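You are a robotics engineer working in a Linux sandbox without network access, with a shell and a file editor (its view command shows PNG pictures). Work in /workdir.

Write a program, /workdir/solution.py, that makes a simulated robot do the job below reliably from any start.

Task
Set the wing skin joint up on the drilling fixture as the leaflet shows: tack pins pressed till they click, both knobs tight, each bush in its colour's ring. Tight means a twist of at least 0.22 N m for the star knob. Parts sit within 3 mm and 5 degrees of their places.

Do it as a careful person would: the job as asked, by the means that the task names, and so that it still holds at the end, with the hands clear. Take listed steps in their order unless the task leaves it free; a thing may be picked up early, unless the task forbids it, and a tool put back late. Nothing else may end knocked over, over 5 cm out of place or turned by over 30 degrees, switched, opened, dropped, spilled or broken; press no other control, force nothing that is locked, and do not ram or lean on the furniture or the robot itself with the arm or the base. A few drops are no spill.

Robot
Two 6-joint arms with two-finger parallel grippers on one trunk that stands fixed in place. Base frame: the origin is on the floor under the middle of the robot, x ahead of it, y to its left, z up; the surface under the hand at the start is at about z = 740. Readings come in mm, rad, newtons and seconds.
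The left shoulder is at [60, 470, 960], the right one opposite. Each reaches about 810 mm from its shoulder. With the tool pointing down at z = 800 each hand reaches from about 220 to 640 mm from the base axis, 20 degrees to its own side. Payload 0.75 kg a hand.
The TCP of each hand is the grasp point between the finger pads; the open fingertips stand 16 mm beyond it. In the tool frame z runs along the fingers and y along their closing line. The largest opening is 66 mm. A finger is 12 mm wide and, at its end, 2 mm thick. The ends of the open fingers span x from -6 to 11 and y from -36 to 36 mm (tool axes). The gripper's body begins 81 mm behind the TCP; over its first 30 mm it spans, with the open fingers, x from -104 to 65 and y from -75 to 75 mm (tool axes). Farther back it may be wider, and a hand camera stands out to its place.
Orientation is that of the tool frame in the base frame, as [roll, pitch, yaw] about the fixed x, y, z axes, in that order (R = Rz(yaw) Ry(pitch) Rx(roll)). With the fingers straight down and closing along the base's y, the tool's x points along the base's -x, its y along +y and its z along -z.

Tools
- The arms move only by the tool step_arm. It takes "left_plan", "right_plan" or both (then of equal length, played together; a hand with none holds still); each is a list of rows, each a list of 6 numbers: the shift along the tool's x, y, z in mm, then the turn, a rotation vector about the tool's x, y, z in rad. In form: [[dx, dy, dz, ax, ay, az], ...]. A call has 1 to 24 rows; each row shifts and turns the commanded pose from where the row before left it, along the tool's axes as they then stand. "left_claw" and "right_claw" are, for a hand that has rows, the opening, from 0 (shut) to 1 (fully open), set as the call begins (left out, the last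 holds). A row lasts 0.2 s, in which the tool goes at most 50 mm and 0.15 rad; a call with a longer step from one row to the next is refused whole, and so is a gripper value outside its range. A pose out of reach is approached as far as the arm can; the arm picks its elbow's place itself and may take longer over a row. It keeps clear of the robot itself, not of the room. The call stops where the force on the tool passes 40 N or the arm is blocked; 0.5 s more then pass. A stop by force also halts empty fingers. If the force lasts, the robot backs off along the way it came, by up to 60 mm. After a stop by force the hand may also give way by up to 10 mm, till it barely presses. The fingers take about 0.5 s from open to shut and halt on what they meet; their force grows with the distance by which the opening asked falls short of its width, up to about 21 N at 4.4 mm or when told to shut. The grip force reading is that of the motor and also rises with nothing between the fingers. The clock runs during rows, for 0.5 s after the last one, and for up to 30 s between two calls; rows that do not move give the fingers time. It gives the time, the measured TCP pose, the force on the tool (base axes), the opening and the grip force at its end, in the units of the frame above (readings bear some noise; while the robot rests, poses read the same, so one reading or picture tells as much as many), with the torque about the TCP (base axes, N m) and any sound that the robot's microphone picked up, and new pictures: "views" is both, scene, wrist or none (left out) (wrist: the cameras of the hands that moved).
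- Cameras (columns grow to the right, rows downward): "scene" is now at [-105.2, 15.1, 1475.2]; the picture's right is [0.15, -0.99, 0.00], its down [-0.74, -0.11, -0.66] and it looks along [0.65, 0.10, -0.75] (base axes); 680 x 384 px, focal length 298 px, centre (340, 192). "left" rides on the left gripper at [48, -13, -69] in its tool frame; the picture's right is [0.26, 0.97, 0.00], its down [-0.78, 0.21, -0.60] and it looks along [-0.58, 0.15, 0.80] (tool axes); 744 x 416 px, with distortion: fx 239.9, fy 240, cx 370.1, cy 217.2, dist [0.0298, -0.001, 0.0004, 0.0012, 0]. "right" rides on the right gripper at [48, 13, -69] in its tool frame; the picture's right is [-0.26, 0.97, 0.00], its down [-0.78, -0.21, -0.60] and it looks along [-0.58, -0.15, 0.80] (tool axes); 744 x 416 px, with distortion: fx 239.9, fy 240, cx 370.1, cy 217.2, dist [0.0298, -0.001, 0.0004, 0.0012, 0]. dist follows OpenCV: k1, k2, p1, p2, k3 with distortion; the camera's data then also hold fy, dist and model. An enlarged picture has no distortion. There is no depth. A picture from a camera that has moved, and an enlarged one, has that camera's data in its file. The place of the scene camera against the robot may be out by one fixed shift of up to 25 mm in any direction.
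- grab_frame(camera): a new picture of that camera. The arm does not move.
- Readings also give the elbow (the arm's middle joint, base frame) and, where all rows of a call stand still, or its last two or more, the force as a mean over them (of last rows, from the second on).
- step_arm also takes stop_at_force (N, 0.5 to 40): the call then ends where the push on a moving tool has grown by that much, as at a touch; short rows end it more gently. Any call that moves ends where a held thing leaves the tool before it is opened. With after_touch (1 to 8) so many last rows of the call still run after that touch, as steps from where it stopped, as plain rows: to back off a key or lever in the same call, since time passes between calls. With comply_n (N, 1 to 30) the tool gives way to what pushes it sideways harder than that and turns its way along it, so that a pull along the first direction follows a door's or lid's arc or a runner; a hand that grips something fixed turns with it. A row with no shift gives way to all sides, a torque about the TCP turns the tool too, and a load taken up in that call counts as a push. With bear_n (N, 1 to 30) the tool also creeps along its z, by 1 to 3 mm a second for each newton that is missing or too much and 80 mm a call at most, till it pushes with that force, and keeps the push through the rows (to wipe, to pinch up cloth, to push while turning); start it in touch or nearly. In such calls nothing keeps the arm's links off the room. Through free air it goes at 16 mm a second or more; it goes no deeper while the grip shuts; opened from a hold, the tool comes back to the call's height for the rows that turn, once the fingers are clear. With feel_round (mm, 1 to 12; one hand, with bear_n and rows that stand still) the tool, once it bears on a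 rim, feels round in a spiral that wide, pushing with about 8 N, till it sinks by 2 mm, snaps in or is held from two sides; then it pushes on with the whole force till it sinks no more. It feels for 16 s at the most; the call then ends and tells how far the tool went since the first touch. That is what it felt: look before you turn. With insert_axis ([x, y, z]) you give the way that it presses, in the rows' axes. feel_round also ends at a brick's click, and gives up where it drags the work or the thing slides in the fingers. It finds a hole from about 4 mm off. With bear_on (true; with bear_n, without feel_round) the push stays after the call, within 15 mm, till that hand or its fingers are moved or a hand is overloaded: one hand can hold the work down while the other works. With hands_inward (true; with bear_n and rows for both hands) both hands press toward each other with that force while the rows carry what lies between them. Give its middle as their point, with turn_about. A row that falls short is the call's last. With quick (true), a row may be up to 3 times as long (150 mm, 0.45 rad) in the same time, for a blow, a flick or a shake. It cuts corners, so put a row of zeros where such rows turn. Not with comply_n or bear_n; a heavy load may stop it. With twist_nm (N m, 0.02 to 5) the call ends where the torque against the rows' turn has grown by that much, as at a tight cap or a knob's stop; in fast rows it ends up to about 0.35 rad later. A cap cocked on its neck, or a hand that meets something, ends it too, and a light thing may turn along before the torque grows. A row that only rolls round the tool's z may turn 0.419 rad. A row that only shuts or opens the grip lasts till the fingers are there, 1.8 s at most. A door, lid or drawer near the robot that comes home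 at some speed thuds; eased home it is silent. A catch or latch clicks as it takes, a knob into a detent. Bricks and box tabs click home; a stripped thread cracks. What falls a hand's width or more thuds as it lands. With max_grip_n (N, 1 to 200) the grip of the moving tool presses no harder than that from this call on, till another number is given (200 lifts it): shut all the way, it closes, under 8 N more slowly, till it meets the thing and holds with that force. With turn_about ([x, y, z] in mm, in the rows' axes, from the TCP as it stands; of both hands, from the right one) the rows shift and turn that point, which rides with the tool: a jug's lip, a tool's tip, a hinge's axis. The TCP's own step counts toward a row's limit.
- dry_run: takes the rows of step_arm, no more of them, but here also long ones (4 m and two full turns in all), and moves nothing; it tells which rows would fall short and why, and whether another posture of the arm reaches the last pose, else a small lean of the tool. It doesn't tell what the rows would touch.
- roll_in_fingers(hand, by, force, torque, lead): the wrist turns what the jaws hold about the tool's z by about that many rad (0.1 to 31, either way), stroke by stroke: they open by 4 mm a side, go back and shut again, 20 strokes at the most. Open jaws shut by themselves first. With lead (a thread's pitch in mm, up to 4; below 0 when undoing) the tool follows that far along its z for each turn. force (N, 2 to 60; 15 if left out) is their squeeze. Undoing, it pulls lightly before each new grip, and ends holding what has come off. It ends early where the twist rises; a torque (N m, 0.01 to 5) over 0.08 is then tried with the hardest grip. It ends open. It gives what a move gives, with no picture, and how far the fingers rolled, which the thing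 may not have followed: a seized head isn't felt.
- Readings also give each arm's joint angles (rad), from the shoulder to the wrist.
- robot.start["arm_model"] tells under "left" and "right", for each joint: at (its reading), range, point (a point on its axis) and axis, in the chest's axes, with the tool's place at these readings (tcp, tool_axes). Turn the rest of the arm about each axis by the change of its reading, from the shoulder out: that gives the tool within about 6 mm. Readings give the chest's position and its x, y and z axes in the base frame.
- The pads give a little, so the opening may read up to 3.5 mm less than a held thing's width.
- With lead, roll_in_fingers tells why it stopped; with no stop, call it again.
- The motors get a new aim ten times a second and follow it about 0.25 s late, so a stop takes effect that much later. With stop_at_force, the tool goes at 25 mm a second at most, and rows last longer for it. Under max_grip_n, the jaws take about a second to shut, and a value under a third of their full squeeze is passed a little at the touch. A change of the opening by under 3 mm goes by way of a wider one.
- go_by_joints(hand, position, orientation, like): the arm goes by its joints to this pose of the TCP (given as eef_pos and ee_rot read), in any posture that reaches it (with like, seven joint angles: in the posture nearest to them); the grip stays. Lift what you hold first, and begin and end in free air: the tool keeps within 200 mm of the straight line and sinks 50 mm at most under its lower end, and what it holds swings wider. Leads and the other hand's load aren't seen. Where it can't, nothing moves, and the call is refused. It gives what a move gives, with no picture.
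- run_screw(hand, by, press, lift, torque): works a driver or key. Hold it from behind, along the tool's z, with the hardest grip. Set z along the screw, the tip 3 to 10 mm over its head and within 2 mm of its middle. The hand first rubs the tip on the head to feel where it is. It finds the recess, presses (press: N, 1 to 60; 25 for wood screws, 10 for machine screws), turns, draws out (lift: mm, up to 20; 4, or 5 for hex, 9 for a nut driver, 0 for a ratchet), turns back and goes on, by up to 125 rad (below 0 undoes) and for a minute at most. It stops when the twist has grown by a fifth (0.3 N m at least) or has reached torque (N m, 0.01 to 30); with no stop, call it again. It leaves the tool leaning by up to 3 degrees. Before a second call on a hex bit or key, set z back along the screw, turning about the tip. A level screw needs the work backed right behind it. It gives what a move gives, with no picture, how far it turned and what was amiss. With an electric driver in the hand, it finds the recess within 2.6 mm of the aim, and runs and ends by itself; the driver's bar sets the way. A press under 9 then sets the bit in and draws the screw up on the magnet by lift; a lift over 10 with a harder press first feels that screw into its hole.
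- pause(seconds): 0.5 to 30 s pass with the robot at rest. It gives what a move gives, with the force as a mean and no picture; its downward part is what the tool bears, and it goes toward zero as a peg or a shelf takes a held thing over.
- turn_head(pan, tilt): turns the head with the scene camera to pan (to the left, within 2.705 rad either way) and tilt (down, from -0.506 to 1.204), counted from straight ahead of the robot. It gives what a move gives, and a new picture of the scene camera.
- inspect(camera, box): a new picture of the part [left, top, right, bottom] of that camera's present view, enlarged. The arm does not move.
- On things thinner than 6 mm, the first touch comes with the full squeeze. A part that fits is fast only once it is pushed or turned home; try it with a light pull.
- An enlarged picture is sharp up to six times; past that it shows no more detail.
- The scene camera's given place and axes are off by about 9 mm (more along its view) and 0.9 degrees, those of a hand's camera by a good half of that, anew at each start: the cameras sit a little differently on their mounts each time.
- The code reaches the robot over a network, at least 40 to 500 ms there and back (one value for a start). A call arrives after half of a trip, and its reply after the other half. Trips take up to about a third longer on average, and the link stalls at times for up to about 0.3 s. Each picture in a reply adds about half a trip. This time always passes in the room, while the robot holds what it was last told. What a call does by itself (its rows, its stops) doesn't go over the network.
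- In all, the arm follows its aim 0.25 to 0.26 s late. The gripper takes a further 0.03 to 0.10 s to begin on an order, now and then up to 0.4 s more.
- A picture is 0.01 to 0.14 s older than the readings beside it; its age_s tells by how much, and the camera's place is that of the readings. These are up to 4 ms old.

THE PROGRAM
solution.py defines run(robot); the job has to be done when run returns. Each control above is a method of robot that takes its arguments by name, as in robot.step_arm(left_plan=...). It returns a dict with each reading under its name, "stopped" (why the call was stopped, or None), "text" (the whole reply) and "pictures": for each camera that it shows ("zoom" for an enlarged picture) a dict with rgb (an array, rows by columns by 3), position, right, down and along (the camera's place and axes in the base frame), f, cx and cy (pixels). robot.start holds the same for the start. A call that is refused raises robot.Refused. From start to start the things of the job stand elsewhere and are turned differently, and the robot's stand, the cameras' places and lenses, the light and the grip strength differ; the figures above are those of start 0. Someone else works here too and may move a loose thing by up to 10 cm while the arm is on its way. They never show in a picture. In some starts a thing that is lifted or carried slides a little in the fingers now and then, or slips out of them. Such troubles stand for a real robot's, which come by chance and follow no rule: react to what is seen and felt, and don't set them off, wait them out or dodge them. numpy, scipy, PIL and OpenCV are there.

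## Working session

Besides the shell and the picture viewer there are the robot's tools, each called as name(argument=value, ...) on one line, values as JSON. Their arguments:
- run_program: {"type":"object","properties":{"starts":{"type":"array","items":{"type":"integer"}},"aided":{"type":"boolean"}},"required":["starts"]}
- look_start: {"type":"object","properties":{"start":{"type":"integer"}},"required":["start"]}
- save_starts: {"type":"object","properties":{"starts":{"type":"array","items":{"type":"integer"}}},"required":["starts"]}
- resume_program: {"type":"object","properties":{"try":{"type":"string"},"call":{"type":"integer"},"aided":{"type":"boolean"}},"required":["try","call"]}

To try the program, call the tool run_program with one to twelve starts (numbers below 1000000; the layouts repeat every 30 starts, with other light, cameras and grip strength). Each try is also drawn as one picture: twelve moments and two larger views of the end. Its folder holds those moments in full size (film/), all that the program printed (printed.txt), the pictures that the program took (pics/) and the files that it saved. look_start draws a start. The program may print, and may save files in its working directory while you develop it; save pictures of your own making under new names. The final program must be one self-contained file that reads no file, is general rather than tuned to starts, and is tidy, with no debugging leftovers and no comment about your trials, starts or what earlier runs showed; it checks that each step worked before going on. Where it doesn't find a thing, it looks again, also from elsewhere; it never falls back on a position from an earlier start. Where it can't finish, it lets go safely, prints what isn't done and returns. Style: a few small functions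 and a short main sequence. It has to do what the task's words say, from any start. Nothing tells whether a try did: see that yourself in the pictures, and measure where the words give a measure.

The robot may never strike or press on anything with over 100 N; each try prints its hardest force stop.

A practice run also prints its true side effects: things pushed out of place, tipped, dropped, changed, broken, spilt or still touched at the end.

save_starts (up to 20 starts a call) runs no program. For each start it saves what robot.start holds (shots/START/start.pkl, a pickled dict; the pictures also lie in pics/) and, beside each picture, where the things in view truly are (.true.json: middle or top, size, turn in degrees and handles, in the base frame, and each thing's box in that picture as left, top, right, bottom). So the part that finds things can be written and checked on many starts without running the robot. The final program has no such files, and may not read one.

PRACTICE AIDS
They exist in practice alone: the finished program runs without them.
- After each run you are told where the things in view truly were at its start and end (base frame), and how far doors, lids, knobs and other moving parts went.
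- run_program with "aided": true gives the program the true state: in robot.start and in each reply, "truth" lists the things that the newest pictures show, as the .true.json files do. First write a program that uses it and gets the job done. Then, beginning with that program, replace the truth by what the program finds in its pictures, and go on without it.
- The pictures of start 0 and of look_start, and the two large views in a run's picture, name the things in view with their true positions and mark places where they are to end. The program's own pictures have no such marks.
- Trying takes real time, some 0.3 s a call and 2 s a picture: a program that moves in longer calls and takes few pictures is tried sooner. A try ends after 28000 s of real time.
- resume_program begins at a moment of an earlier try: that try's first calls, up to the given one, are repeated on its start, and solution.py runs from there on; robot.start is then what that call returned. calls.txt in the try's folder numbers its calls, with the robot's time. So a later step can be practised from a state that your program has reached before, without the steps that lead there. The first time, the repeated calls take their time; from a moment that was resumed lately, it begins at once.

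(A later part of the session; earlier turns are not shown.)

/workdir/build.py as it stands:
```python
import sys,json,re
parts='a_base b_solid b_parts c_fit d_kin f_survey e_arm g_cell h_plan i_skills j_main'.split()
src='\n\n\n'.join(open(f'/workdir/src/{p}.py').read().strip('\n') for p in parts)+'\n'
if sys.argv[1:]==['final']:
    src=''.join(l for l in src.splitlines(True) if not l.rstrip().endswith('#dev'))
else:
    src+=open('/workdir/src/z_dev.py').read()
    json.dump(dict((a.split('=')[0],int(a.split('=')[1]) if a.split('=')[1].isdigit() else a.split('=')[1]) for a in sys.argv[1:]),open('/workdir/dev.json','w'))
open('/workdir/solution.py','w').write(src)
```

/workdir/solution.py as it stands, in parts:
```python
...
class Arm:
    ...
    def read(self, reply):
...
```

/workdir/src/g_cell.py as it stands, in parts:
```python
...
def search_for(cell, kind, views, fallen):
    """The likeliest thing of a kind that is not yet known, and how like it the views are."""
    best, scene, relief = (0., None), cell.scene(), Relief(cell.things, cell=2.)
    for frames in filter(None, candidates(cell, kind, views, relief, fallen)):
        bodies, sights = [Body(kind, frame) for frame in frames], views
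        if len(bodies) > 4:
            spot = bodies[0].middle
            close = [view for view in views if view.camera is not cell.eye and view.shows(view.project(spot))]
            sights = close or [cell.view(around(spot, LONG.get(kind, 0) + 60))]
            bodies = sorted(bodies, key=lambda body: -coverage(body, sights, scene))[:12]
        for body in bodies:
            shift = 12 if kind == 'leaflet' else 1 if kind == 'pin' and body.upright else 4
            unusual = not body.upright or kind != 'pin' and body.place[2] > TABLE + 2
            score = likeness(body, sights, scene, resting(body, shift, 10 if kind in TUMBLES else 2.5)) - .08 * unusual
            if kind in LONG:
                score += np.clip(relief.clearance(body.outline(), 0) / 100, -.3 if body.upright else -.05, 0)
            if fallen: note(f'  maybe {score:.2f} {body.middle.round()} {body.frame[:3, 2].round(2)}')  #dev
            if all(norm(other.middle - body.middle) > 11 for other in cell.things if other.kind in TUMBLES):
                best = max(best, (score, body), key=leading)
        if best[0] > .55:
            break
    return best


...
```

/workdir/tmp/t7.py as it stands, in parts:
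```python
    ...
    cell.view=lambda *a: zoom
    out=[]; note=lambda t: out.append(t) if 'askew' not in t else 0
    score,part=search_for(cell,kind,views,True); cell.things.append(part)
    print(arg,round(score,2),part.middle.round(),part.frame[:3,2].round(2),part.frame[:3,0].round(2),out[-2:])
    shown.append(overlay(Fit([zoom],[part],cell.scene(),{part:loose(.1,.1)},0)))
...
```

View /workdir/tmp/a.png

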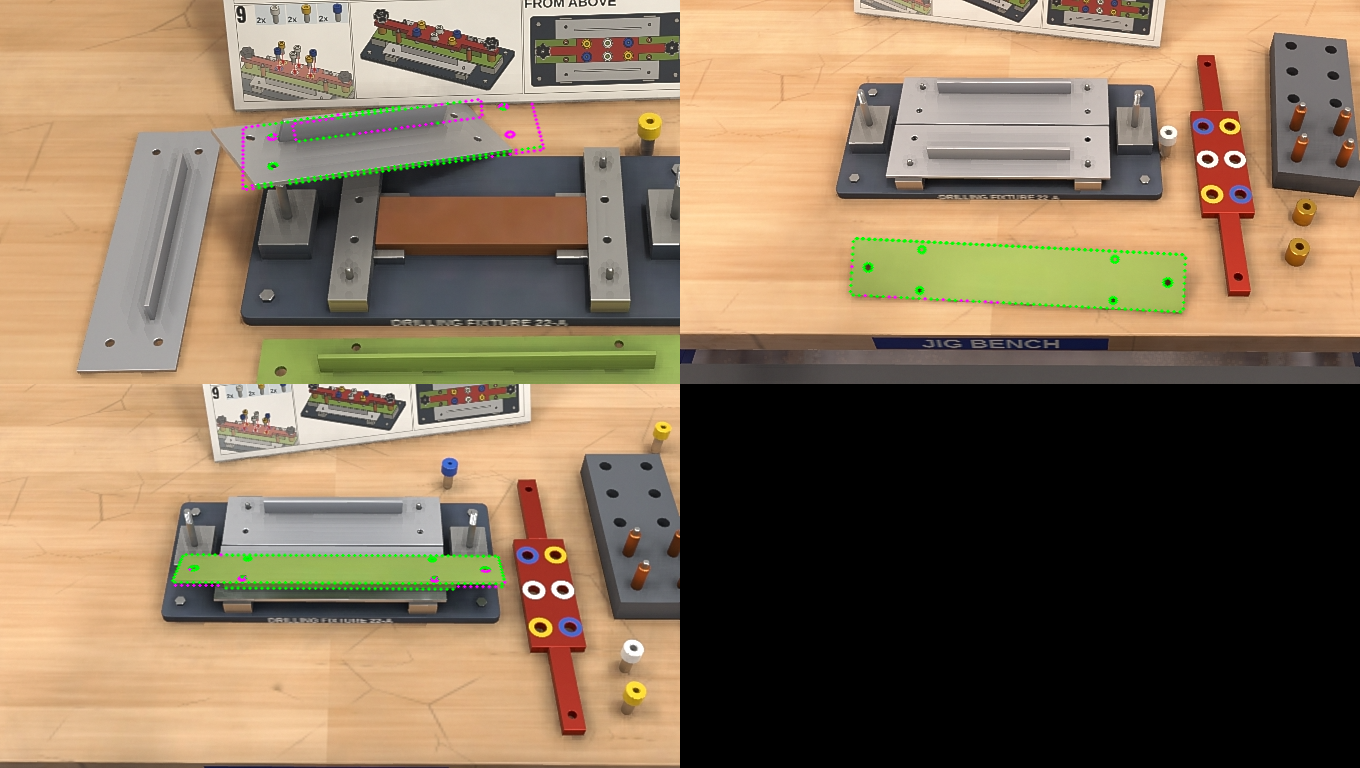

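```bash
cd /workdir && sed -i 's/        if best\[0\] > .55:/        if best[0] > (.75 if fallen and kind in LONG else .55):/' src/g_cell.py && python build.py && export OMP_NUM_THREADS=1 && sed -i "s/out.append(t) if 'askew' not in t else 0/out.append(t)/; s/,out\[-2:\])/,*out[-27:],sep='\\\\n')/" tmp/t7.py && python tmp/t7.py 045_start44:121:skin:528:141 045_start44:121:skin:500:180 | cut -c1-100
```

```text
045_start44:121:skin:528:141
0.79
[561. 116. 804.]
[ 0.27 -0.31  0.91]
[ 0.52 -0.75 -0.41]
  maybe 0.53 [594. 100. 771.] [ 0.03 -0.01  1.  ]
  askew 0.58 0.61 [560. 135. 802.] [ 0.2  -0.13  0.97] [ 0.35 -0.92 -0.2 ]
  askew 0.58 0.59 [572. 144. 781.] [-0.08  0.03 -1.  ] [ 0.21 -0.98 -0.04]
  askew 0.58 0.59 [571. 144. 783.] [-0.08  0.03 -1.  ] [ 0.22 -0.97 -0.05]
  askew 0.57 0.61 [559. 134. 803.] [ 0.21 -0.16  0.97] [ 0.37 -0.9  -0.23]
  askew 0.52 0.59 [575. 145. 784.] [0.14 0.01 0.99] [ 0.19 -0.98 -0.02]
  askew 0.52 0.59 [576. 145. 784.] [0.14 0.02 0.99] [ 0.18 -0.98 -0.  ]
  askew 0.34 0.58 [578. 129. 788.] [0.97 0.19 0.12] [-0.19  0.98  0.03]
  askew 0.34 0.57 [580. 129. 786.] [0.98 0.18 0.08] [-0.18  0.98 -0.  ]
  askew 0.34 0.57 [580. 129. 786.] [0.98 0.17 0.08] [-0.17  0.99 -0.01]
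  askew 0.34 0.58 [579. 129. 787.] [0.98 0.18 0.12] [-0.19  0.98  0.03]
  askew 0.83 0.69 [556. 115. 803.] [-0.25  0.33 -0.91] [ 0.53 -0.74 -0.41]
  askew 0.48 0.59 [596. 152. 765.] [ 0.05 -0.07  1.  ] [ 0.25 -0.97 -0.08]
  askew 0.47 0.59 [596. 152. 766.] [ 0.06 -0.07  1.  ] [ 0.25 -0.97 -0.08]
  askew 0.37 0.56 [562. 117. 797.] [-0.93 -0.34 -0.15] [-0.37  0.9   0.22]
  askew 0.52 0.58 [598. 153. 764.] [ 0.07 -0.1   0.99] [ 0.28 -0.95 -0.11]
  askew 0.37 0.56 [562. 117. 797.] [-0.93 -0.34 -0.15] [-0.37  0.9   0.22]
  askew 0.38 0.56 [561. 117. 798.] [-0.92 -0.35 -0.15] [-0.38  0.9   0.23]
  askew 0.33 0.49 [569. 100. 793.] [-0.96 -0.25 -0.12] [-0.26  0.96  0.1 ]
  askew 0.57 0.60 [579. 132. 785.] [ 0.14 -0.12  0.98] [ 0.31 -0.94 -0.16]
  askew 0.57 0.55 [584. 129. 773.] [-0.03 -0.1  -0.99] [ 0.09 -0.99  0.1 ]
  askew 0.47 0.58 [595. 153. 761.] [ 0.04 -0.01  1.  ] [-0.2   0.98  0.02]
  askew 0.50 0.49 [560. 116. 799.] [-0.07 -0.08 -0.99] [ 0.11 -0.99  0.07]
  askew 0.38 0.42 [620. 153. 751.] [0.39 0.05 0.92] [-0.14  0.99  0.  ]
  askew 0.36 0.60 [598. 144. 765.] [0.99 0.15 0.08] [-0.15  0.99  0.02]
sides [119. 123. 182. 121.]
  maybe 0.79 [561. 116. 804.] [ 0.27 -0.31  0.91]
  plan 19.2 [414.639 416.162 740.   ] 22 0s
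    left 20.0 pinch [-20.  12.  13.] hand z [ 0.15 -0.28 -0.95] y [ 0.81  0.59 -0.04]
045_start44:121:skin:500:180
0.57
[564. 130. 799.]
[ 0.2  -0.2   0.96]
[ 0.4  -0.88 -0.27]
  maybe 0.53 [594. 100. 771.] [ 0.03 -0.01  1.  ]
  askew 0.63 0.60 [564. 129. 799.] [ 0.2  -0.16  0.97] [ 0.37 -0.9  -0.22]
  askew 0.58 0.59 [572. 144. 781.] [-0.08  0.03 -1.  ] [ 0.21 -0.98 -0.04]
  askew 0.58 0.58 [581. 131. 775.] [-0.09  0.09 -0.99] [ 0.28 -0.95 -0.11]
  askew 0.56 0.61 [560. 134. 802.] [ 0.21 -0.15  0.97] [ 0.37 -0.9  -0.22]
  askew 0.52 0.59 [575. 145. 784.] [0.14 0.01 0.99] [ 0.19 -0.98 -0.02]
  askew 0.52 0.59 [576. 145. 784.] [0.14 0.02 0.99] [ 0.18 -0.98 -0.  ]
  askew 0.34 0.57 [580. 129. 786.] [0.98 0.18 0.08] [-0.18  0.98 -0.  ]
  askew 0.34 0.57 [580. 129. 786.] [0.98 0.18 0.08] [-0.18  0.98 -0.  ]
  askew 0.34 0.57 [580. 129. 786.] [0.98 0.17 0.08] [-0.17  0.99 -0.01]
  askew 0.36 0.40 [574. 126. 785.] [ 0.99  0.15 -0.06] [-0.15  0.99  0.02]
  askew 0.48 0.59 [596. 152. 765.] [ 0.05 -0.07  1.  ] [ 0.25 -0.97 -0.08]
  askew 0.37 0.56 [562. 118. 796.] [-0.92 -0.37 -0.16] [-0.4   0.88  0.26]
  askew 0.52 0.58 [598. 153. 764.] [ 0.07 -0.1   0.99] [ 0.28 -0.95 -0.11]
  askew 0.37 0.56 [562. 117. 797.] [-0.93 -0.34 -0.15] [-0.37  0.9   0.22]
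  askew 0.38 0.56 [563. 118. 796.] [-0.92 -0.36 -0.15] [-0.39  0.89  0.25]
  askew 0.54 0.57 [560. 144. 801.] [ 0.23 -0.26  0.94] [ 0.47 -0.81 -0.34]
  askew 0.33 0.49 [569. 100. 793.] [-0.96 -0.25 -0.12] [-0.26  0.96  0.1 ]
  askew 0.49 0.59 [595. 152. 767.] [ 0.06 -0.07  1.  ] [ 0.25 -0.96 -0.09]
  askew 0.59 0.57 [588. 131. 768.] [-0.06  0.04 -1.  ] [ 0.22 -0.97 -0.05]
  askew 0.42 0.57 [602. 156. 753.] [0.01 0.09 1.  ] [-0.1   0.99 -0.08]
  askew 0.35 0.54 [604. 151. 762.] [0.98 0.14 0.17] [-0.14  0.99  0.01]
  askew 0.50 0.49 [560. 116. 799.] [-0.07 -0.08 -0.99] [ 0.11 -0.99  0.07]
  askew 0.38 0.42 [620. 153. 751.] [0.39 0.05 0.92] [-0.14  0.99  0.  ]
  askew 0.36 0.60 [593. 143. 770.] [0.99 0.12 0.09] [-0.12  0.99 -0.01]
sides [98. 63. 65. 74.]
  maybe 0.57 [564. 130. 799.] [ 0.2  -0.2   0.96]
  plan 14.1 [414.639 416.162 740.   ] 41 0s
    left 20.0 pinch [ 0. 12. 13.] hand z [ 0.01 -0.25 -0.97] y [ 0.89  0.44 -0.1 ]
```

```bash
cd /workdir && S=skin:1,skin:1,skin:1,skin:1,skin:1,skin:1,stringer:1,stringer:1; T=stringer:1,stringer:1,stringer:1,stringer:1,stringer:1,stringer:1,stringer:1; python build.py minutes=20 seed=5 only=board,skin,stringer drop@44=$S drop@38=board:1,$S drop@45=$T drop@39=board:1,skin:1,$T
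```

```text
(no output)
```

run_program(starts=[44,38,45,39])

```text
start 44: the simulator could not run this start; take another

start 38: the simulator could not run this start; take another

start 45: the simulator could not run this start; take another

start 39: the simulator could not run this start; take another
```

```bash
cd /workdir; ls runs | tail -6; ls -la runs/046* 2>/dev/null | head -20; df -h /workdir /tmp | cat; free -m; python -c "import ast;ast.parse(open('solution.py').read());print('parses')"; cat dev.json
```

```text
044_start44
044_start45
045_start36
045_start43
045_start44
045_start45
Filesystem      Size  Used Avail Use% Mounted on
/dev/vda        252G   19G   63G  24% /
/dev/vda        252G   19G   63G  24% /
               total        used        free      shared  buff/cache   available
Mem:            3984         367        2765          13        1107        3617
Swap:              0           0           0
parses
{"minutes": 20, "seed": 5, "only": "board,skin,stringer", "drop@44": "skin:1,skin:1,skin:1,skin:1,skin:1,skin:1,stringer:1,stringer:1", "drop@38": "board:1,skin:1,skin:1,skin:1,skin:1,skin:1,skin:1,stringer:1,stringer:1", "drop@45": "stringer:1,stringer:1,stringer:1,stringer:1,stringer:1,stringer:1,stringer:1", "drop@39": "board:1,skin:1,stringer:1,stringer:1,stringer:1,stringer:1,stringer:1,stringer:1,stringer:1"}
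```

```bash
cd /workdir && S=skin:1,skin:1,skin:1,skin:1,skin:1,skin:1,stringer:1,stringer:1; T=stringer:1,stringer:1,stringer:1,stringer:1,stringer:1,stringer:1,stringer:1; python build.py minutes=20 seed=5 only=board,skin,stringer drop@74=$S drop@68=board:1,$S drop@75=$T drop@69=board:1,skin:1,$T
```

```text
(no output)
```

run_program(starts=[74,68,75,69])

```text
start 74: the program ran to its end; ended at 1014 s after 407 calls; force stops 0; side effects: dj skin0 is still touched; picture: runs/047_start74/film.png
truly, at the start (base frame, mm): backing board middle [318.0, 344.0, 748.0], turned -91.0 degrees; skin panel middle [497.0, 308.0, 752.0], turned -179.0 degrees; skin panel middle [498.0, 457.0, 752.0], turned 5.0 degrees; primed splice stringer middle [374.0, 33.0, 752.0], turned -89.0 degrees; drill jig bar middle [522.0, -219.0, 746.0], turned 0.0 degrees; blue slip bush middle [367.0, -324.0, 761.0], turned -156.0 degrees; blue slip bush middle [385.0, -403.0, 761.0], turned -80.0 degrees; yellow slip bush middle [597.0, -101.0, 761.0], turned -122.0 degrees; yellow slip bush middle [450.0, -410.0, 761.0], turned -47.0 degrees; white slip bush middle [501.0, -488.0, 761.0], turned -7.0 degrees; white slip bush middle [325.0, -400.0, 761.0], turned 164.0 degrees; brass spacer middle [341.0, -508.0, 752.0], turned 83.0 degrees; brass spacer middle [317.0, -331.0, 752.0], turned 175.0 degrees; copper tack pin middle [448.0, -318.0, 784.0], turned -89.0 degrees; copper tack pin middle [449.0, -368.0, 784.0], turned -89.0 degrees; copper tack pin middle [494.0, -317.0, 784.0], turned -89.0 degrees
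truly, at the end (base frame, mm): backing board middle [500.0, 40.0, 760.0], turned -90.0 degrees; skin panel middle [501.0, 333.0, 843.0], turned 3.0 degrees; skin panel middle [468.0, 429.0, 752.0], turned -1.0 degrees; primed splice stringer middle [374.0, 33.0, 752.0], turned -89.0 degrees; drill jig bar middle [522.0, -219.0, 746.0], turned 0.0 degrees; blue slip bush middle [367.0, -324.0, 761.0], turned -156.0 degrees; blue slip bush middle [385.0, -403.0, 761.0], turned -80.0 degrees; yellow slip bush middle [338.0, -259.0, 761.0], turned 163.0 degrees; yellow slip bush middle [450.0, -410.0, 761.0], turned -47.0 degrees; white slip bush middle [501.0, -488.0, 761.0], turned -7.0 degrees; white slip bush middle [325.0, -400.0, 761.0], turned 164.0 degrees; brass spacer middle [341.0, -508.0, 752.0], turned 83.0 degrees; brass spacer middle [317.0, -331.0, 752.0], turned 175.0 degrees; copper tack pin middle [448.0, -318.0, 784.0], turned -89.0 degrees; copper tack pin middle [449.0, -368.0, 784.0], turned -89.0 degrees; copper tack pin middle [494.0, -317.0, 784.0], turned -89.0 degrees
Mishap: dev drop skin at [536. 130. 858.].
Mishap: dev drop skin at [542.  74. 852.].
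Mishap: the skin is not where it was.
Mishap: dev drop skin at [531. 166. 861.].
Mishap: the left hand does not get to its place.
Mishap: dev drop skin at [494. 152. 859.].
Mishap: the skin does not come up.
Mishap: dev drop skin at [537. 113. 858.].
Mishap: dev time is up.
Not done: skin, skin, stringer (dev time is up).

start 68: the program ran to its end; ended at 1001 s after 409 calls; force stops 8, the hardest at 43 N; side effects: dj skin1 is still touched; picture: runs/047_start68/film.png
truly, at the start (base frame, mm): backing board middle [267.0, 414.0, 748.0], turned 101.0 degrees; skin panel middle [485.0, 362.0, 752.0], turned 7.0 degrees; skin panel middle [513.0, 581.0, 752.0], turned -114.0 degrees; primed splice stringer middle [288.0, 115.0, 752.0], turned -91.0 degrees; drill jig bar middle [442.0, -140.0, 746.0], turned 2.0 degrees; blue slip bush middle [399.0, -381.0, 761.0], turned 144.0 degrees; blue slip bush middle [710.0, -247.0, 761.0], turned 40.0 degrees; yellow slip bush middle [567.0, 15.0, 761.0], turned 94.0 degrees; yellow slip bush middle [620.0, -304.0, 761.0], turned 77.0 degrees; white slip bush middle [681.0, -140.0, 761.0], turned 110.0 degrees; white slip bush middle [268.0, -430.0, 761.0], turned 2.0 degrees; brass spacer middle [648.0, -366.0, 752.0], turned -155.0 degrees; brass spacer middle [585.0, -216.0, 752.0], turned 158.0 degrees; copper tack pin middle [361.0, -270.0, 784.0], turned -91.0 degrees; copper tack pin middle [360.0, -320.0, 784.0], turned -91.0 degrees; copper tack pin middle [407.0, -271.0, 784.0], turned -91.0 degrees
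truly, at the end (base frame, mm): backing board middle [449.0, 89.0, 760.0], turned 90.0 degrees; skin panel middle [369.0, 357.0, 752.0], turned 0.0 degrees; skin panel middle [468.0, 480.0, 772.0], turned 0.0 degrees; primed splice stringer middle [288.0, 115.0, 752.0], turned -91.0 degrees; drill jig bar middle [442.0, -140.0, 746.0], turned 2.0 degrees; blue slip bush middle [399.0, -381.0, 761.0], turned 144.0 degrees; blue slip bush middle [710.0, -247.0, 761.0], turned 40.0 degrees; yellow slip bush middle [568.0, 14.0, 761.0], turned 93.0 degrees; yellow slip bush middle [620.0, -304.0, 761.0], turned 77.0 degrees; white slip bush middle [681.0, -140.0, 761.0], turned 110.0 degrees; white slip bush middle [268.0, -430.0, 761.0], turned 2.0 degrees; brass spacer middle [648.0, -366.0, 752.0], turned -155.0 degrees; brass spacer middle [585.0, -216.0, 752.0], turned 158.0 degrees; copper tack pin middle [361.0, -270.0, 784.0], turned -91.0 degrees; copper tack pin middle [360.0, -320.0, 784.0], turned -91.0 degrees; copper tack pin middle [407.0, -271.0, 784.0], turned -91.0 degrees
Mishap: dev drop board at [453. 165. 868.].
Mishap: the left arm stopped: stopped in row 6 (left hand): the force on the tool passed its limit at 40 N (the readings are from after the stop); the commanded pose is now the measured one.
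Mishap: dev drop skin at [514. 162. 866.].
Mishap: dev drop skin at [492. 160. 867.].
Mishap: the left arm stopped: stopped in row 6 (left hand): the force on the tool passed its limit at 40 N (the readings are from after the stop); the commanded pose is now the measured one.
Mishap: dev drop skin at [494. 153. 867.].
Mishap: the fingers met something above the skin.
Mishap: the left arm stopped: stopped in row 6 (left hand): the force on the tool passed its limit at 40 N (the readings are from after the stop); the commanded pose is now the measured one.
Mishap: dev drop skin at [518. 140. 862.].
Mishap: the left arm stopped: stopped in row 4 (left hand): the force on the tool passed its limit at 40 N (the readings are from after the stop); the commanded pose is now the measured one.
Mishap: dev time is up.
Not done: skin, skin, stringer (dev time is up).

start 75: the program ran to its end; ended at 879 s after 418 calls; force stops 0; side effects: none; picture: runs/047_start75/film.png
truly, at the start (base frame, mm): backing board middle [294.0, 329.0, 748.0], turned -79.0 degrees; skin panel middle [504.0, 268.0, 752.0], turned 0.0 degrees; skin panel middle [551.0, 513.0, 752.0], turned -71.0 degrees; primed splice stringer middle [358.0, 22.0, 752.0], turned -87.0 degrees; drill jig bar middle [453.0, -201.0, 746.0], turned 1.0 degrees; blue slip bush middle [347.0, -352.0, 761.0], turned 136.0 degrees; blue slip bush middle [623.0, -100.0, 761.0], turned -48.0 degrees; yellow slip bush middle [309.0, -262.0, 761.0], turned -176.0 degrees; yellow slip bush middle [689.0, -373.0, 761.0], turned -43.0 degrees; white slip bush middle [660.0, -421.0, 761.0], turned -10.0 degrees; white slip bush middle [358.0, -269.0, 761.0], turned -78.0 degrees; brass spacer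 middle [369.0, -442.0, 752.0], turned -128.0 degrees; brass spacer middle [370.0, -530.0, 752.0], turned 124.0 degrees; copper tack pin middle [444.0, -292.0, 784.0], turned -90.0 degrees; copper tack pin middle [444.0, -342.0, 784.0], turned -90.0 degrees; copper tack pin middle [490.0, -292.0, 784.0], turned -90.0 degrees
truly, at the end (base frame, mm): backing board middle [500.0, 39.0, 760.0], turned 90.0 degrees; skin panel middle [462.0, 40.0, 780.0], turned 90.0 degrees; skin panel middle [538.0, 40.0, 780.0], turned -90.0 degrees; primed splice stringer middle [394.0, 42.0, 766.0], turned -90.0 degrees; drill jig bar middle [453.0, -201.0, 746.0], turned 1.0 degrees; blue slip bush middle [347.0, -352.0, 761.0], turned 136.0 degrees; blue slip bush middle [623.0, -100.0, 761.0], turned -48.0 degrees; yellow slip bush middle [309.0, -262.0, 761.0], turned -176.0 degrees; yellow slip bush middle [689.0, -373.0, 761.0], turned -43.0 degrees; white slip bush middle [660.0, -421.0, 761.0], turned -10.0 degrees; white slip bush middle [358.0, -269.0, 761.0], turned -78.0 degrees; brass spacer middle [369.0, -442.0, 752.0], turned -128.0 degrees; brass spacer middle [370.0, -530.0, 752.0], turned 124.0 degrees; copper tack pin middle [444.0, -292.0, 784.0], turned -90.0 degrees; copper tack pin middle [444.0, -342.0, 784.0], turned -90.0 degrees; copper tack pin middle [490.0, -292.0, 784.0], turned -90.0 degrees
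Mishap: dev drop stringer at [381.  20. 867.].
Mishap: dev drop stringer at [398.  17. 867.].
Mishap: dev drop stringer at [363.  10. 868.].
Mishap: dev drop stringer at [436.  26. 866.].
Mishap: dev drop stringer at [430.  23. 864.].
Mishap: dev drop stringer at [455.  34. 868.].
Mishap: the fingers missed the stringer.
Mishap: dev drop stringer at [423.  38. 871.].
Mishap: the fallen stringer cannot be grasped.
Mishap: the fallen stringer cannot be grasped.
Mishap: the fallen stringer cannot be grasped.
Mishap: the fallen stringer cannot be grasped.
Mishap: the fallen stringer cannot be grasped.
Mishap: the fallen stringer cannot be grasped.
Mishap: the fallen stringer cannot be grasped.
Mishap: the fallen stringer cannot be grasped.
Not done: stringer (too many mishaps).

start 69: the program ran to its end; ended at 1005 s after 430 calls; force stops 0; side effects: none; picture: runs/047_start69/film.png
truly, at the start (base frame, mm): backing board middle [315.0, 237.0, 748.0], turned 97.0 degrees; skin panel middle [516.0, 194.0, 752.0], turned -2.0 degrees; skin panel middle [621.0, 409.0, 752.0], turned -21.0 degrees; primed splice stringer middle [339.0, -51.0, 752.0], turned -85.0 degrees; drill jig bar middle [495.0, -289.0, 746.0], turned 4.0 degrees; blue slip bush middle [738.0, -339.0, 761.0], turned 155.0 degrees; blue slip bush middle [443.0, -359.0, 761.0], turned 93.0 degrees; yellow slip bush middle [736.0, -295.0, 761.0], turned -50.0 degrees; yellow slip bush middle [599.0, -543.0, 761.0], turned 152.0 degrees; white slip bush middle [644.0, -178.0, 761.0], turned -23.0 degrees; white slip bush middle [287.0, -391.0, 761.0], turned -81.0 degrees; brass spacer middle [362.0, -442.0, 752.0], turned 37.0 degrees; brass spacer middle [382.0,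 -531.0, 752.0], turned -132.0 degrees; copper tack pin middle [423.0, -420.0, 784.0], turned -90.0 degrees; copper tack pin middle [423.0, -470.0, 784.0], turned -90.0 degrees; copper tack pin middle [469.0, -420.0, 784.0], turned -90.0 degrees
truly, at the end (base frame, mm): backing board middle [501.0, -59.0, 760.0], turned 90.0 degrees; skin panel middle [539.0, -60.0, 780.0], turned -90.0 degrees; skin panel middle [461.0, -60.0, 780.0], turned 90.0 degrees; primed splice stringer middle [463.0, -48.0, 783.0], turned -91.0 degrees; drill jig bar middle [495.0, -289.0, 746.0], turned 4.0 degrees; blue slip bush middle [738.0, -339.0, 761.0], turned 155.0 degrees; blue slip bush middle [443.0, -359.0, 761.0], turned 93.0 degrees; yellow slip bush middle [736.0, -295.0, 761.0], turned -50.0 degrees; white slip bush middle [644.0, -178.0, 761.0], turned -23.0 degrees; white slip bush middle [287.0, -391.0, 761.0], turned -81.0 degrees; brass spacer middle [362.0, -442.0, 752.0], turned 37.0 degrees; copper tack pin middle [423.0, -420.0, 784.0], turned -90.0 degrees; copper tack pin middle [423.0, -470.0, 784.0], turned -90.0 degrees; copper tack pin middle [469.0, -420.0, 784.0], turned -90.0 degrees; copper tack pin middle [469.0, -470.0, 784.0], turned -90.0 degrees; star knob middle [329.0, 431.0, 753.0], turned -122.0 degrees
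Mishap: dev drop board at [451. -30. 815.].
Mishap: dev drop skin at [455. -59. 823.].
Mishap: dev drop stringer at [451. -30. 867.].
Mishap: dev drop stringer at [475. -45. 866.].
Mishap: the fallen stringer cannot be grasped.
Mishap: the fallen stringer cannot be grasped.
Mishap: the fallen stringer cannot be grasped.
Mishap: the fallen stringer cannot be grasped.
Mishap: the fallen stringer cannot be grasped.
Mishap: the right arm stopped: stopped in row 5 (right hand): the held thing left the tool; the commanded pose is now the measured one.
Mishap: dev time is up.
Not done: stringer (dev time is up).
```

```bash
cd /workdir; grep -v "settle\|text:\| check \|askew\|maybe\|again\| look " runs/047_start68/out.txt | awk '$1>=60' | cut -c1-140 | head -120
```

```text
  61    172   206 !! dev drop board at [453. 165. 868.]
  70    188   230 find board 0.84 (array([492.5, 145.1, 776.6]), array([-0.14, -0.15,  0.98]))
  70    188   231 ==== board [494. 146. 769.] -> [290. 387. 740.] cost 1.2 ('left', np.float64(1.0), np.float64(66.0))
  74    204   246 examined 0.99 [492. 145. 777.] [-0.15 -0.16  0.98]
  80    221   261 pick width 49.3 miss [ 1.184  0.872  1.258  0.008 -0.01   0.015]
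  86    234   282 in hand [ 0.31  -0.299 -0.123  0.009 -0.005  0.   ] hand [-0.313 -0.393  0.62   0.002  0.001 -0.001]
  89    241   292    stopped: stopped in row 6 (left hand): the force on the tool passed its limit at 40 N (the readings are from after the 
  90    242   293    anchor [ 0.1 -0.2  0.1] F [-3.1, 0.8, -0.2] -> [2.0, -0.4, -3.3]
  90    242   293 !! the left arm stopped: stopped in row 6 (left hand): the force on the tool passed its limit at 40 N (the readings are fr
  98    261   321 in hand [ 0.566  0.075 -4.914  0.002  0.008  0.007] hand [-0.409  1.482  0.147  0.003 -0.004  0.   ]
 101    270   331    stopped: stopped in row 4 (left hand): the force on the tool passed its limit at 43 N (the readings are from after the 
 102    271   333    anchor [ 0.3 -0.6  0.2] F [-2.8, 0.7, 4.9] -> [-0.7, 0.3, 1.1]
 108    282   350 in hand [ 0.088  0.045 -0.247 -0.006 -0.011  0.002] hand [-0.162  0.396  0.169  0.002 -0.002  0.   ]
 110    287   356    stopped: stopped in row 6 (left hand): the force on the tool passed its limit at 40 N (the readings are from after the 
 111    288   357    anchor [-0.4 -0.4  0.2] F [-2.2, -0.7, 3.9] -> [-0.9, 0.1, -1.4]
 123    312   388 recheck board 0.99 [297. 382. 748.]
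 123    312   389 ==== board [297. 382. 740.] -> [455.  87. 752.] cost 1.4 ('left', np.float64(1.0), np.float64(66.0))
 127    325   403 examined 0.98 [297. 382. 748.] [0. 0. 1.]
 131    336   412 pick width 49.3 miss [-0.113 -0.502  0.302 -0.002  0.008 -0.006]
 138    355   439 in hand [-1.866 -0.198  7.646 -0.006  0.007 -0.005] hand [-0.283  0.165  0.748  0.004 -0.     0.002]
 145    371   464 in hand [ 0.072  0.175  0.079 -0.011 -0.003 -0.004] hand [ 0.203  0.125  0.227  0.001 -0.    -0.   ]
 145    371   464 @ pushed 0 s 1.1 l [-0.1 -0.2] z [0.7 0.6] roll 0.01 0.00 F [-3.7 -3.6 12.1]
 150    377   472 released board 0.99 off [-0.766 -1.088  0.519 -0.002 -0.014 -0.   ]
 150    377   473 ==== skin [489. 359. 740.] -> [493.  87. 768.] cost 0.9 ('left', np.float64(10.0), np.float64(20.0))
 154    388   486 examined 0.97 [489. 362. 744.] [0. 0. 1.]
 154    388   486 sides [316. 153. 202. 227.]
 158    397   493 pick width 3.5 miss [ 0.391  1.707  0.46  -0.001 -0.002  0.006]
 164    414   518 !! dev drop skin at [514. 162. 866.]
 174    428   545 sides [178. 104.  86. 116.]
 174    428   545 find skin 0.77 (array([566. , 172.4, 759.6]), array([0.42, 0.07, 0.9 ]))
 174    428   546 ==== skin [562. 172. 758.] -> [365. 357. 740.] cost 18.5 ('left', np.float64(32.0), np.float64(20.766303940158863))
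 178    446   558 examined 0.93 [568. 173. 759.] [0.43 0.08 0.9 ]
 178    446   558 sides [351. 157. 157. 201.]
 182    458   568 pick width 4.3 miss [-0.947  1.815 -3.372  0.003  0.003  0.001]
 189    476   593 in hand [-2.981  0.266 -2.343 -0.001  0.082 -0.   ] hand [-0.493  0.62  -0.097  0.001 -0.003 -0.001]
 197    496   617 released skin 0.97 off [ 6.716 -5.841  0.     0.     0.    -0.018]
 197    496   618 ==== skin [372. 351. 740.] -> [493.  87. 768.] cost 1.4 ('left', np.float64(10.0), np.float64(20.0))
 201    507   630 examined 0.96 [372. 353. 744.] [0. 0. 1.]
 201    507   630 sides [291. 125. 173. 200.]
 205    518   639 pick width 3.6 miss [ 0.336 -0.146  0.433 -0.001 -0.002 -0.001]
 211    535   656 !! dev drop skin at [492. 160. 867.]
 220    550   681 sides [176. 122.  91. 109.]
 220    550   681 find skin 0.80 (array([564. , 184.3, 759. ]), array([0.42, 0.03, 0.91]))
 220    550   681 ==== skin [560. 184. 757.] -> [365. 357. 740.] cost 18.6 ('left', np.float64(32.0), np.float64(20.766303940158863))
 224    568   694 examined 0.94 [565. 184. 759.] [0.43 0.04 0.9 ]
 224    568   694 sides [371. 155. 177. 225.]
 228    576   701 pick width 4.9 miss [-0.501  0.536 -1.468 -0.002  0.005 -0.01 ]
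 235    596   726 in hand [-3.514  0.376  2.14  -0.013  0.022 -0.01 ] hand [-0.706  0.676 -0.094  0.001 -0.001 -0.001]
 239    605   736    stopped: stopped in row 6 (left hand): the force on the tool passed its limit at 40 N (the readings are from after the 
 240    606   738    anchor [ 0.2 -1.2  0.2] F [-0.5, -0.4, 1.6] -> [1.2, -0.8, -0.6]
 240    606   738 !! the left arm stopped: stopped in row 6 (left hand): the force on the tool passed its limit at 40 N (the readings are fr
 247    619   757 in hand [-1.641 -0.056 -4.862  0.016  0.012  0.003] hand [-0.024  0.226 -0.126  0.002 -0.005 -0.001]
 254    633   774 released skin 0.45 off [ 6.887 -6.199  0.     0.     0.     0.003]
 262    652   795 ==== skin [379. 350. 740.] -> [493.  87. 768.] cost 1.3 ('left', np.float64(10.0), np.float64(20.0))
 266    662   805 examined 0.96 [379. 353. 744.] [0. 0. 1.]
 266    662   805 sides [293. 123. 169. 198.]
 270    673   813 pick width 3.4 miss [ 0.999  0.082  0.888 -0.003 -0.     0.003]
 276    690   831 !! dev drop skin at [494. 153. 867.]
 287    705   859 sides [196. 114.  86. 111.]
 287    705   859 find skin 0.78 (array([515.3, 161.7, 785.7]), array([ 0.36, -0.19,  0.91]))
 287    705   859 ==== skin [512. 161. 783.] -> [365. 357. 740.] cost 10.2 ('left', np.float64(20.0), np.float64(20.766303940158863))
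 291    724   871 examined 0.95 [510. 160. 793.] [ 0.37 -0.2   0.91]
 291    724   871 sides [381. 151. 147. 225.]
 300    747   888 !! the fingers met something above the skin
 307    760   902 ==== skin [505. 159. 790.] -> [365. 357. 740.] cost 14.1 ('left', np.float64(20.0), np.float64(20.766303940158863))
 311    770   912 examined 0.97 [510. 160. 793.] [ 0.37 -0.2   0.91]
 311    770   912 sides [397. 154. 149. 223.]
 318    788   927 pick width 4.1 miss [ 0.453  3.304 -4.902  0.01  -0.003  0.009]
 324    801   946 in hand [-2.28   0.108 -4.571  0.009  0.013  0.009] hand [-0.048  0.301  0.101  0.003 -0.003 -0.001]
 328    812   959    stopped: stopped in row 6 (left hand): the force on the tool passed its limit at 40 N (the readings are from after the 
 329    812   961    anchor [0. 0. 0.] F [-4.0, 1.6, 3.1] -> [0.7, 0.7, -1.5]
 329    812   961 !! the left arm stopped: stopped in row 6 (left hand): the force on the tool passed its limit at 40 N (the readings are fr
 335    823   978 in hand [-0.329 -0.1   -5.013  0.01   0.009  0.002] hand [-0.143  0.08  -0.166  0.002 -0.003 -0.001]
 338    832   988    stopped: stopped in row 5 (left hand): the force on the tool passed its limit at 40 N (the readings are from after the 
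 339    833   990    anchor [-0.1  0.   0. ] F [1.3, -0.7, 1.1] -> [1.0, 0.1, -1.6]
 345    844  1008 in hand [ 0.059 -0.034 -0.029 -0.002  0.016  0.001] hand [-0.269  0.236 -0.129  0.    -0.002  0.   ]
 348    850  1016    stopped: stopped in row 4 (left hand): the force on the tool passed its limit at 40 N (the readings are from after the 
 349    851  1017    anchor [0.  0.  0.1] F [-2.7, 1.9, 2.0] -> [0.5, 0.4, -0.7]
 360    873  1044 recheck skin 0.96 [373. 356. 744.]
 360    873  1044 ==== skin [517. 578. 740.] -> [493.  87. 768.] cost 2.8 ('left', np.float64(10.0), np.float64(20.0))
 364    887  1058 examined 0.98 [519. 576. 744.] [0. 0. 1.]
 364    887  1058 sides [331. 161. 205. 230.]
 369    902  1072 pick width 3.4 miss [ 0.533  1.258  0.949 -0.003  0.008  0.001]
 375    919  1094 !! dev drop skin at [518. 140. 862.]
 383    932  1118 sides [191.  95.  97. 116.]
 383    932  1118 find skin 0.77 (array([566.5, 146.8, 754.8]), array([ 0.38, -0.07,  0.92]))
 383    932  1118 ==== skin [563. 147. 753.] -> [365. 477. 740.] cost 31.3 ('left', np.float64(32.0), np.float64(21.23626218653662))
 387    950  1132 examined 0.92 [566. 146. 757.] [ 0.39 -0.07  0.92]
 387    950  1132 sides [368. 191. 195. 239.]
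 391    961  1141 pick width 8.3 miss [ 2.035  1.683 -4.369  0.001  0.    -0.01 ]
 397    975  1164 in hand [-1.291  0.195 -4.267 -0.     0.105 -0.012] hand [-0.144 -0.155 -0.104  0.002  0.    -0.001]
 402    987  1179    stopped: stopped in row 4 (left hand): the force on the tool passed its limit at 40 N (the readings are from after the 
 403    988  1181    anchor [ 0.  -0.1  0. ] F [0.6, -0.3, 2.0] -> [1.2, 1.5, -0.8]
 403    988  1181 !! the left arm stopped: stopped in row 4 (left hand): the force on the tool passed its limit at 40 N (the readings are fr
 409   1000  1200 in hand [-1.359 -0.147 -5.338  0.006 -0.014  0.004] hand [-0.293  0.192 -0.178 -0.    -0.    -0.001]
 415   1000  1201 ==== skin [473. 476. 760.] -> [493.  87. 768.] cost 0.9 ('left', np.float64(10.0), np.float64(20.0))
 416   1000  1201 !! dev time is up
```

```bash
cd /workdir && ls && wc -l src/*.py && ls runs | tail -12
```

```text
build.py
dev.json
dev.py
mont.py
old
pics
runs
shots
solution.py
src
start0
tmp
    82 src/a_base.py
    67 src/b_parts.py
   152 src/b_solid.py
   249 src/c_fit.py
    42 src/d_kin.py
    22 src/e0.py
    31 src/e1.py
    33 src/e2.py
    26 src/e3.py
   215 src/e_arm.py
   246 src/f_survey.py
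   217 src/g_cell.py
   213 src/h_plan.py
   383 src/i_skills.py
   238 src/j_main.py
    18 src/log.py
   124 src/z_dev.py
  2358 total
044_start36
044_start43
044_start44
044_start45
045_start36
045_start43
045_start44
045_start45
047_start68
047_start69
047_start74
047_start75
```

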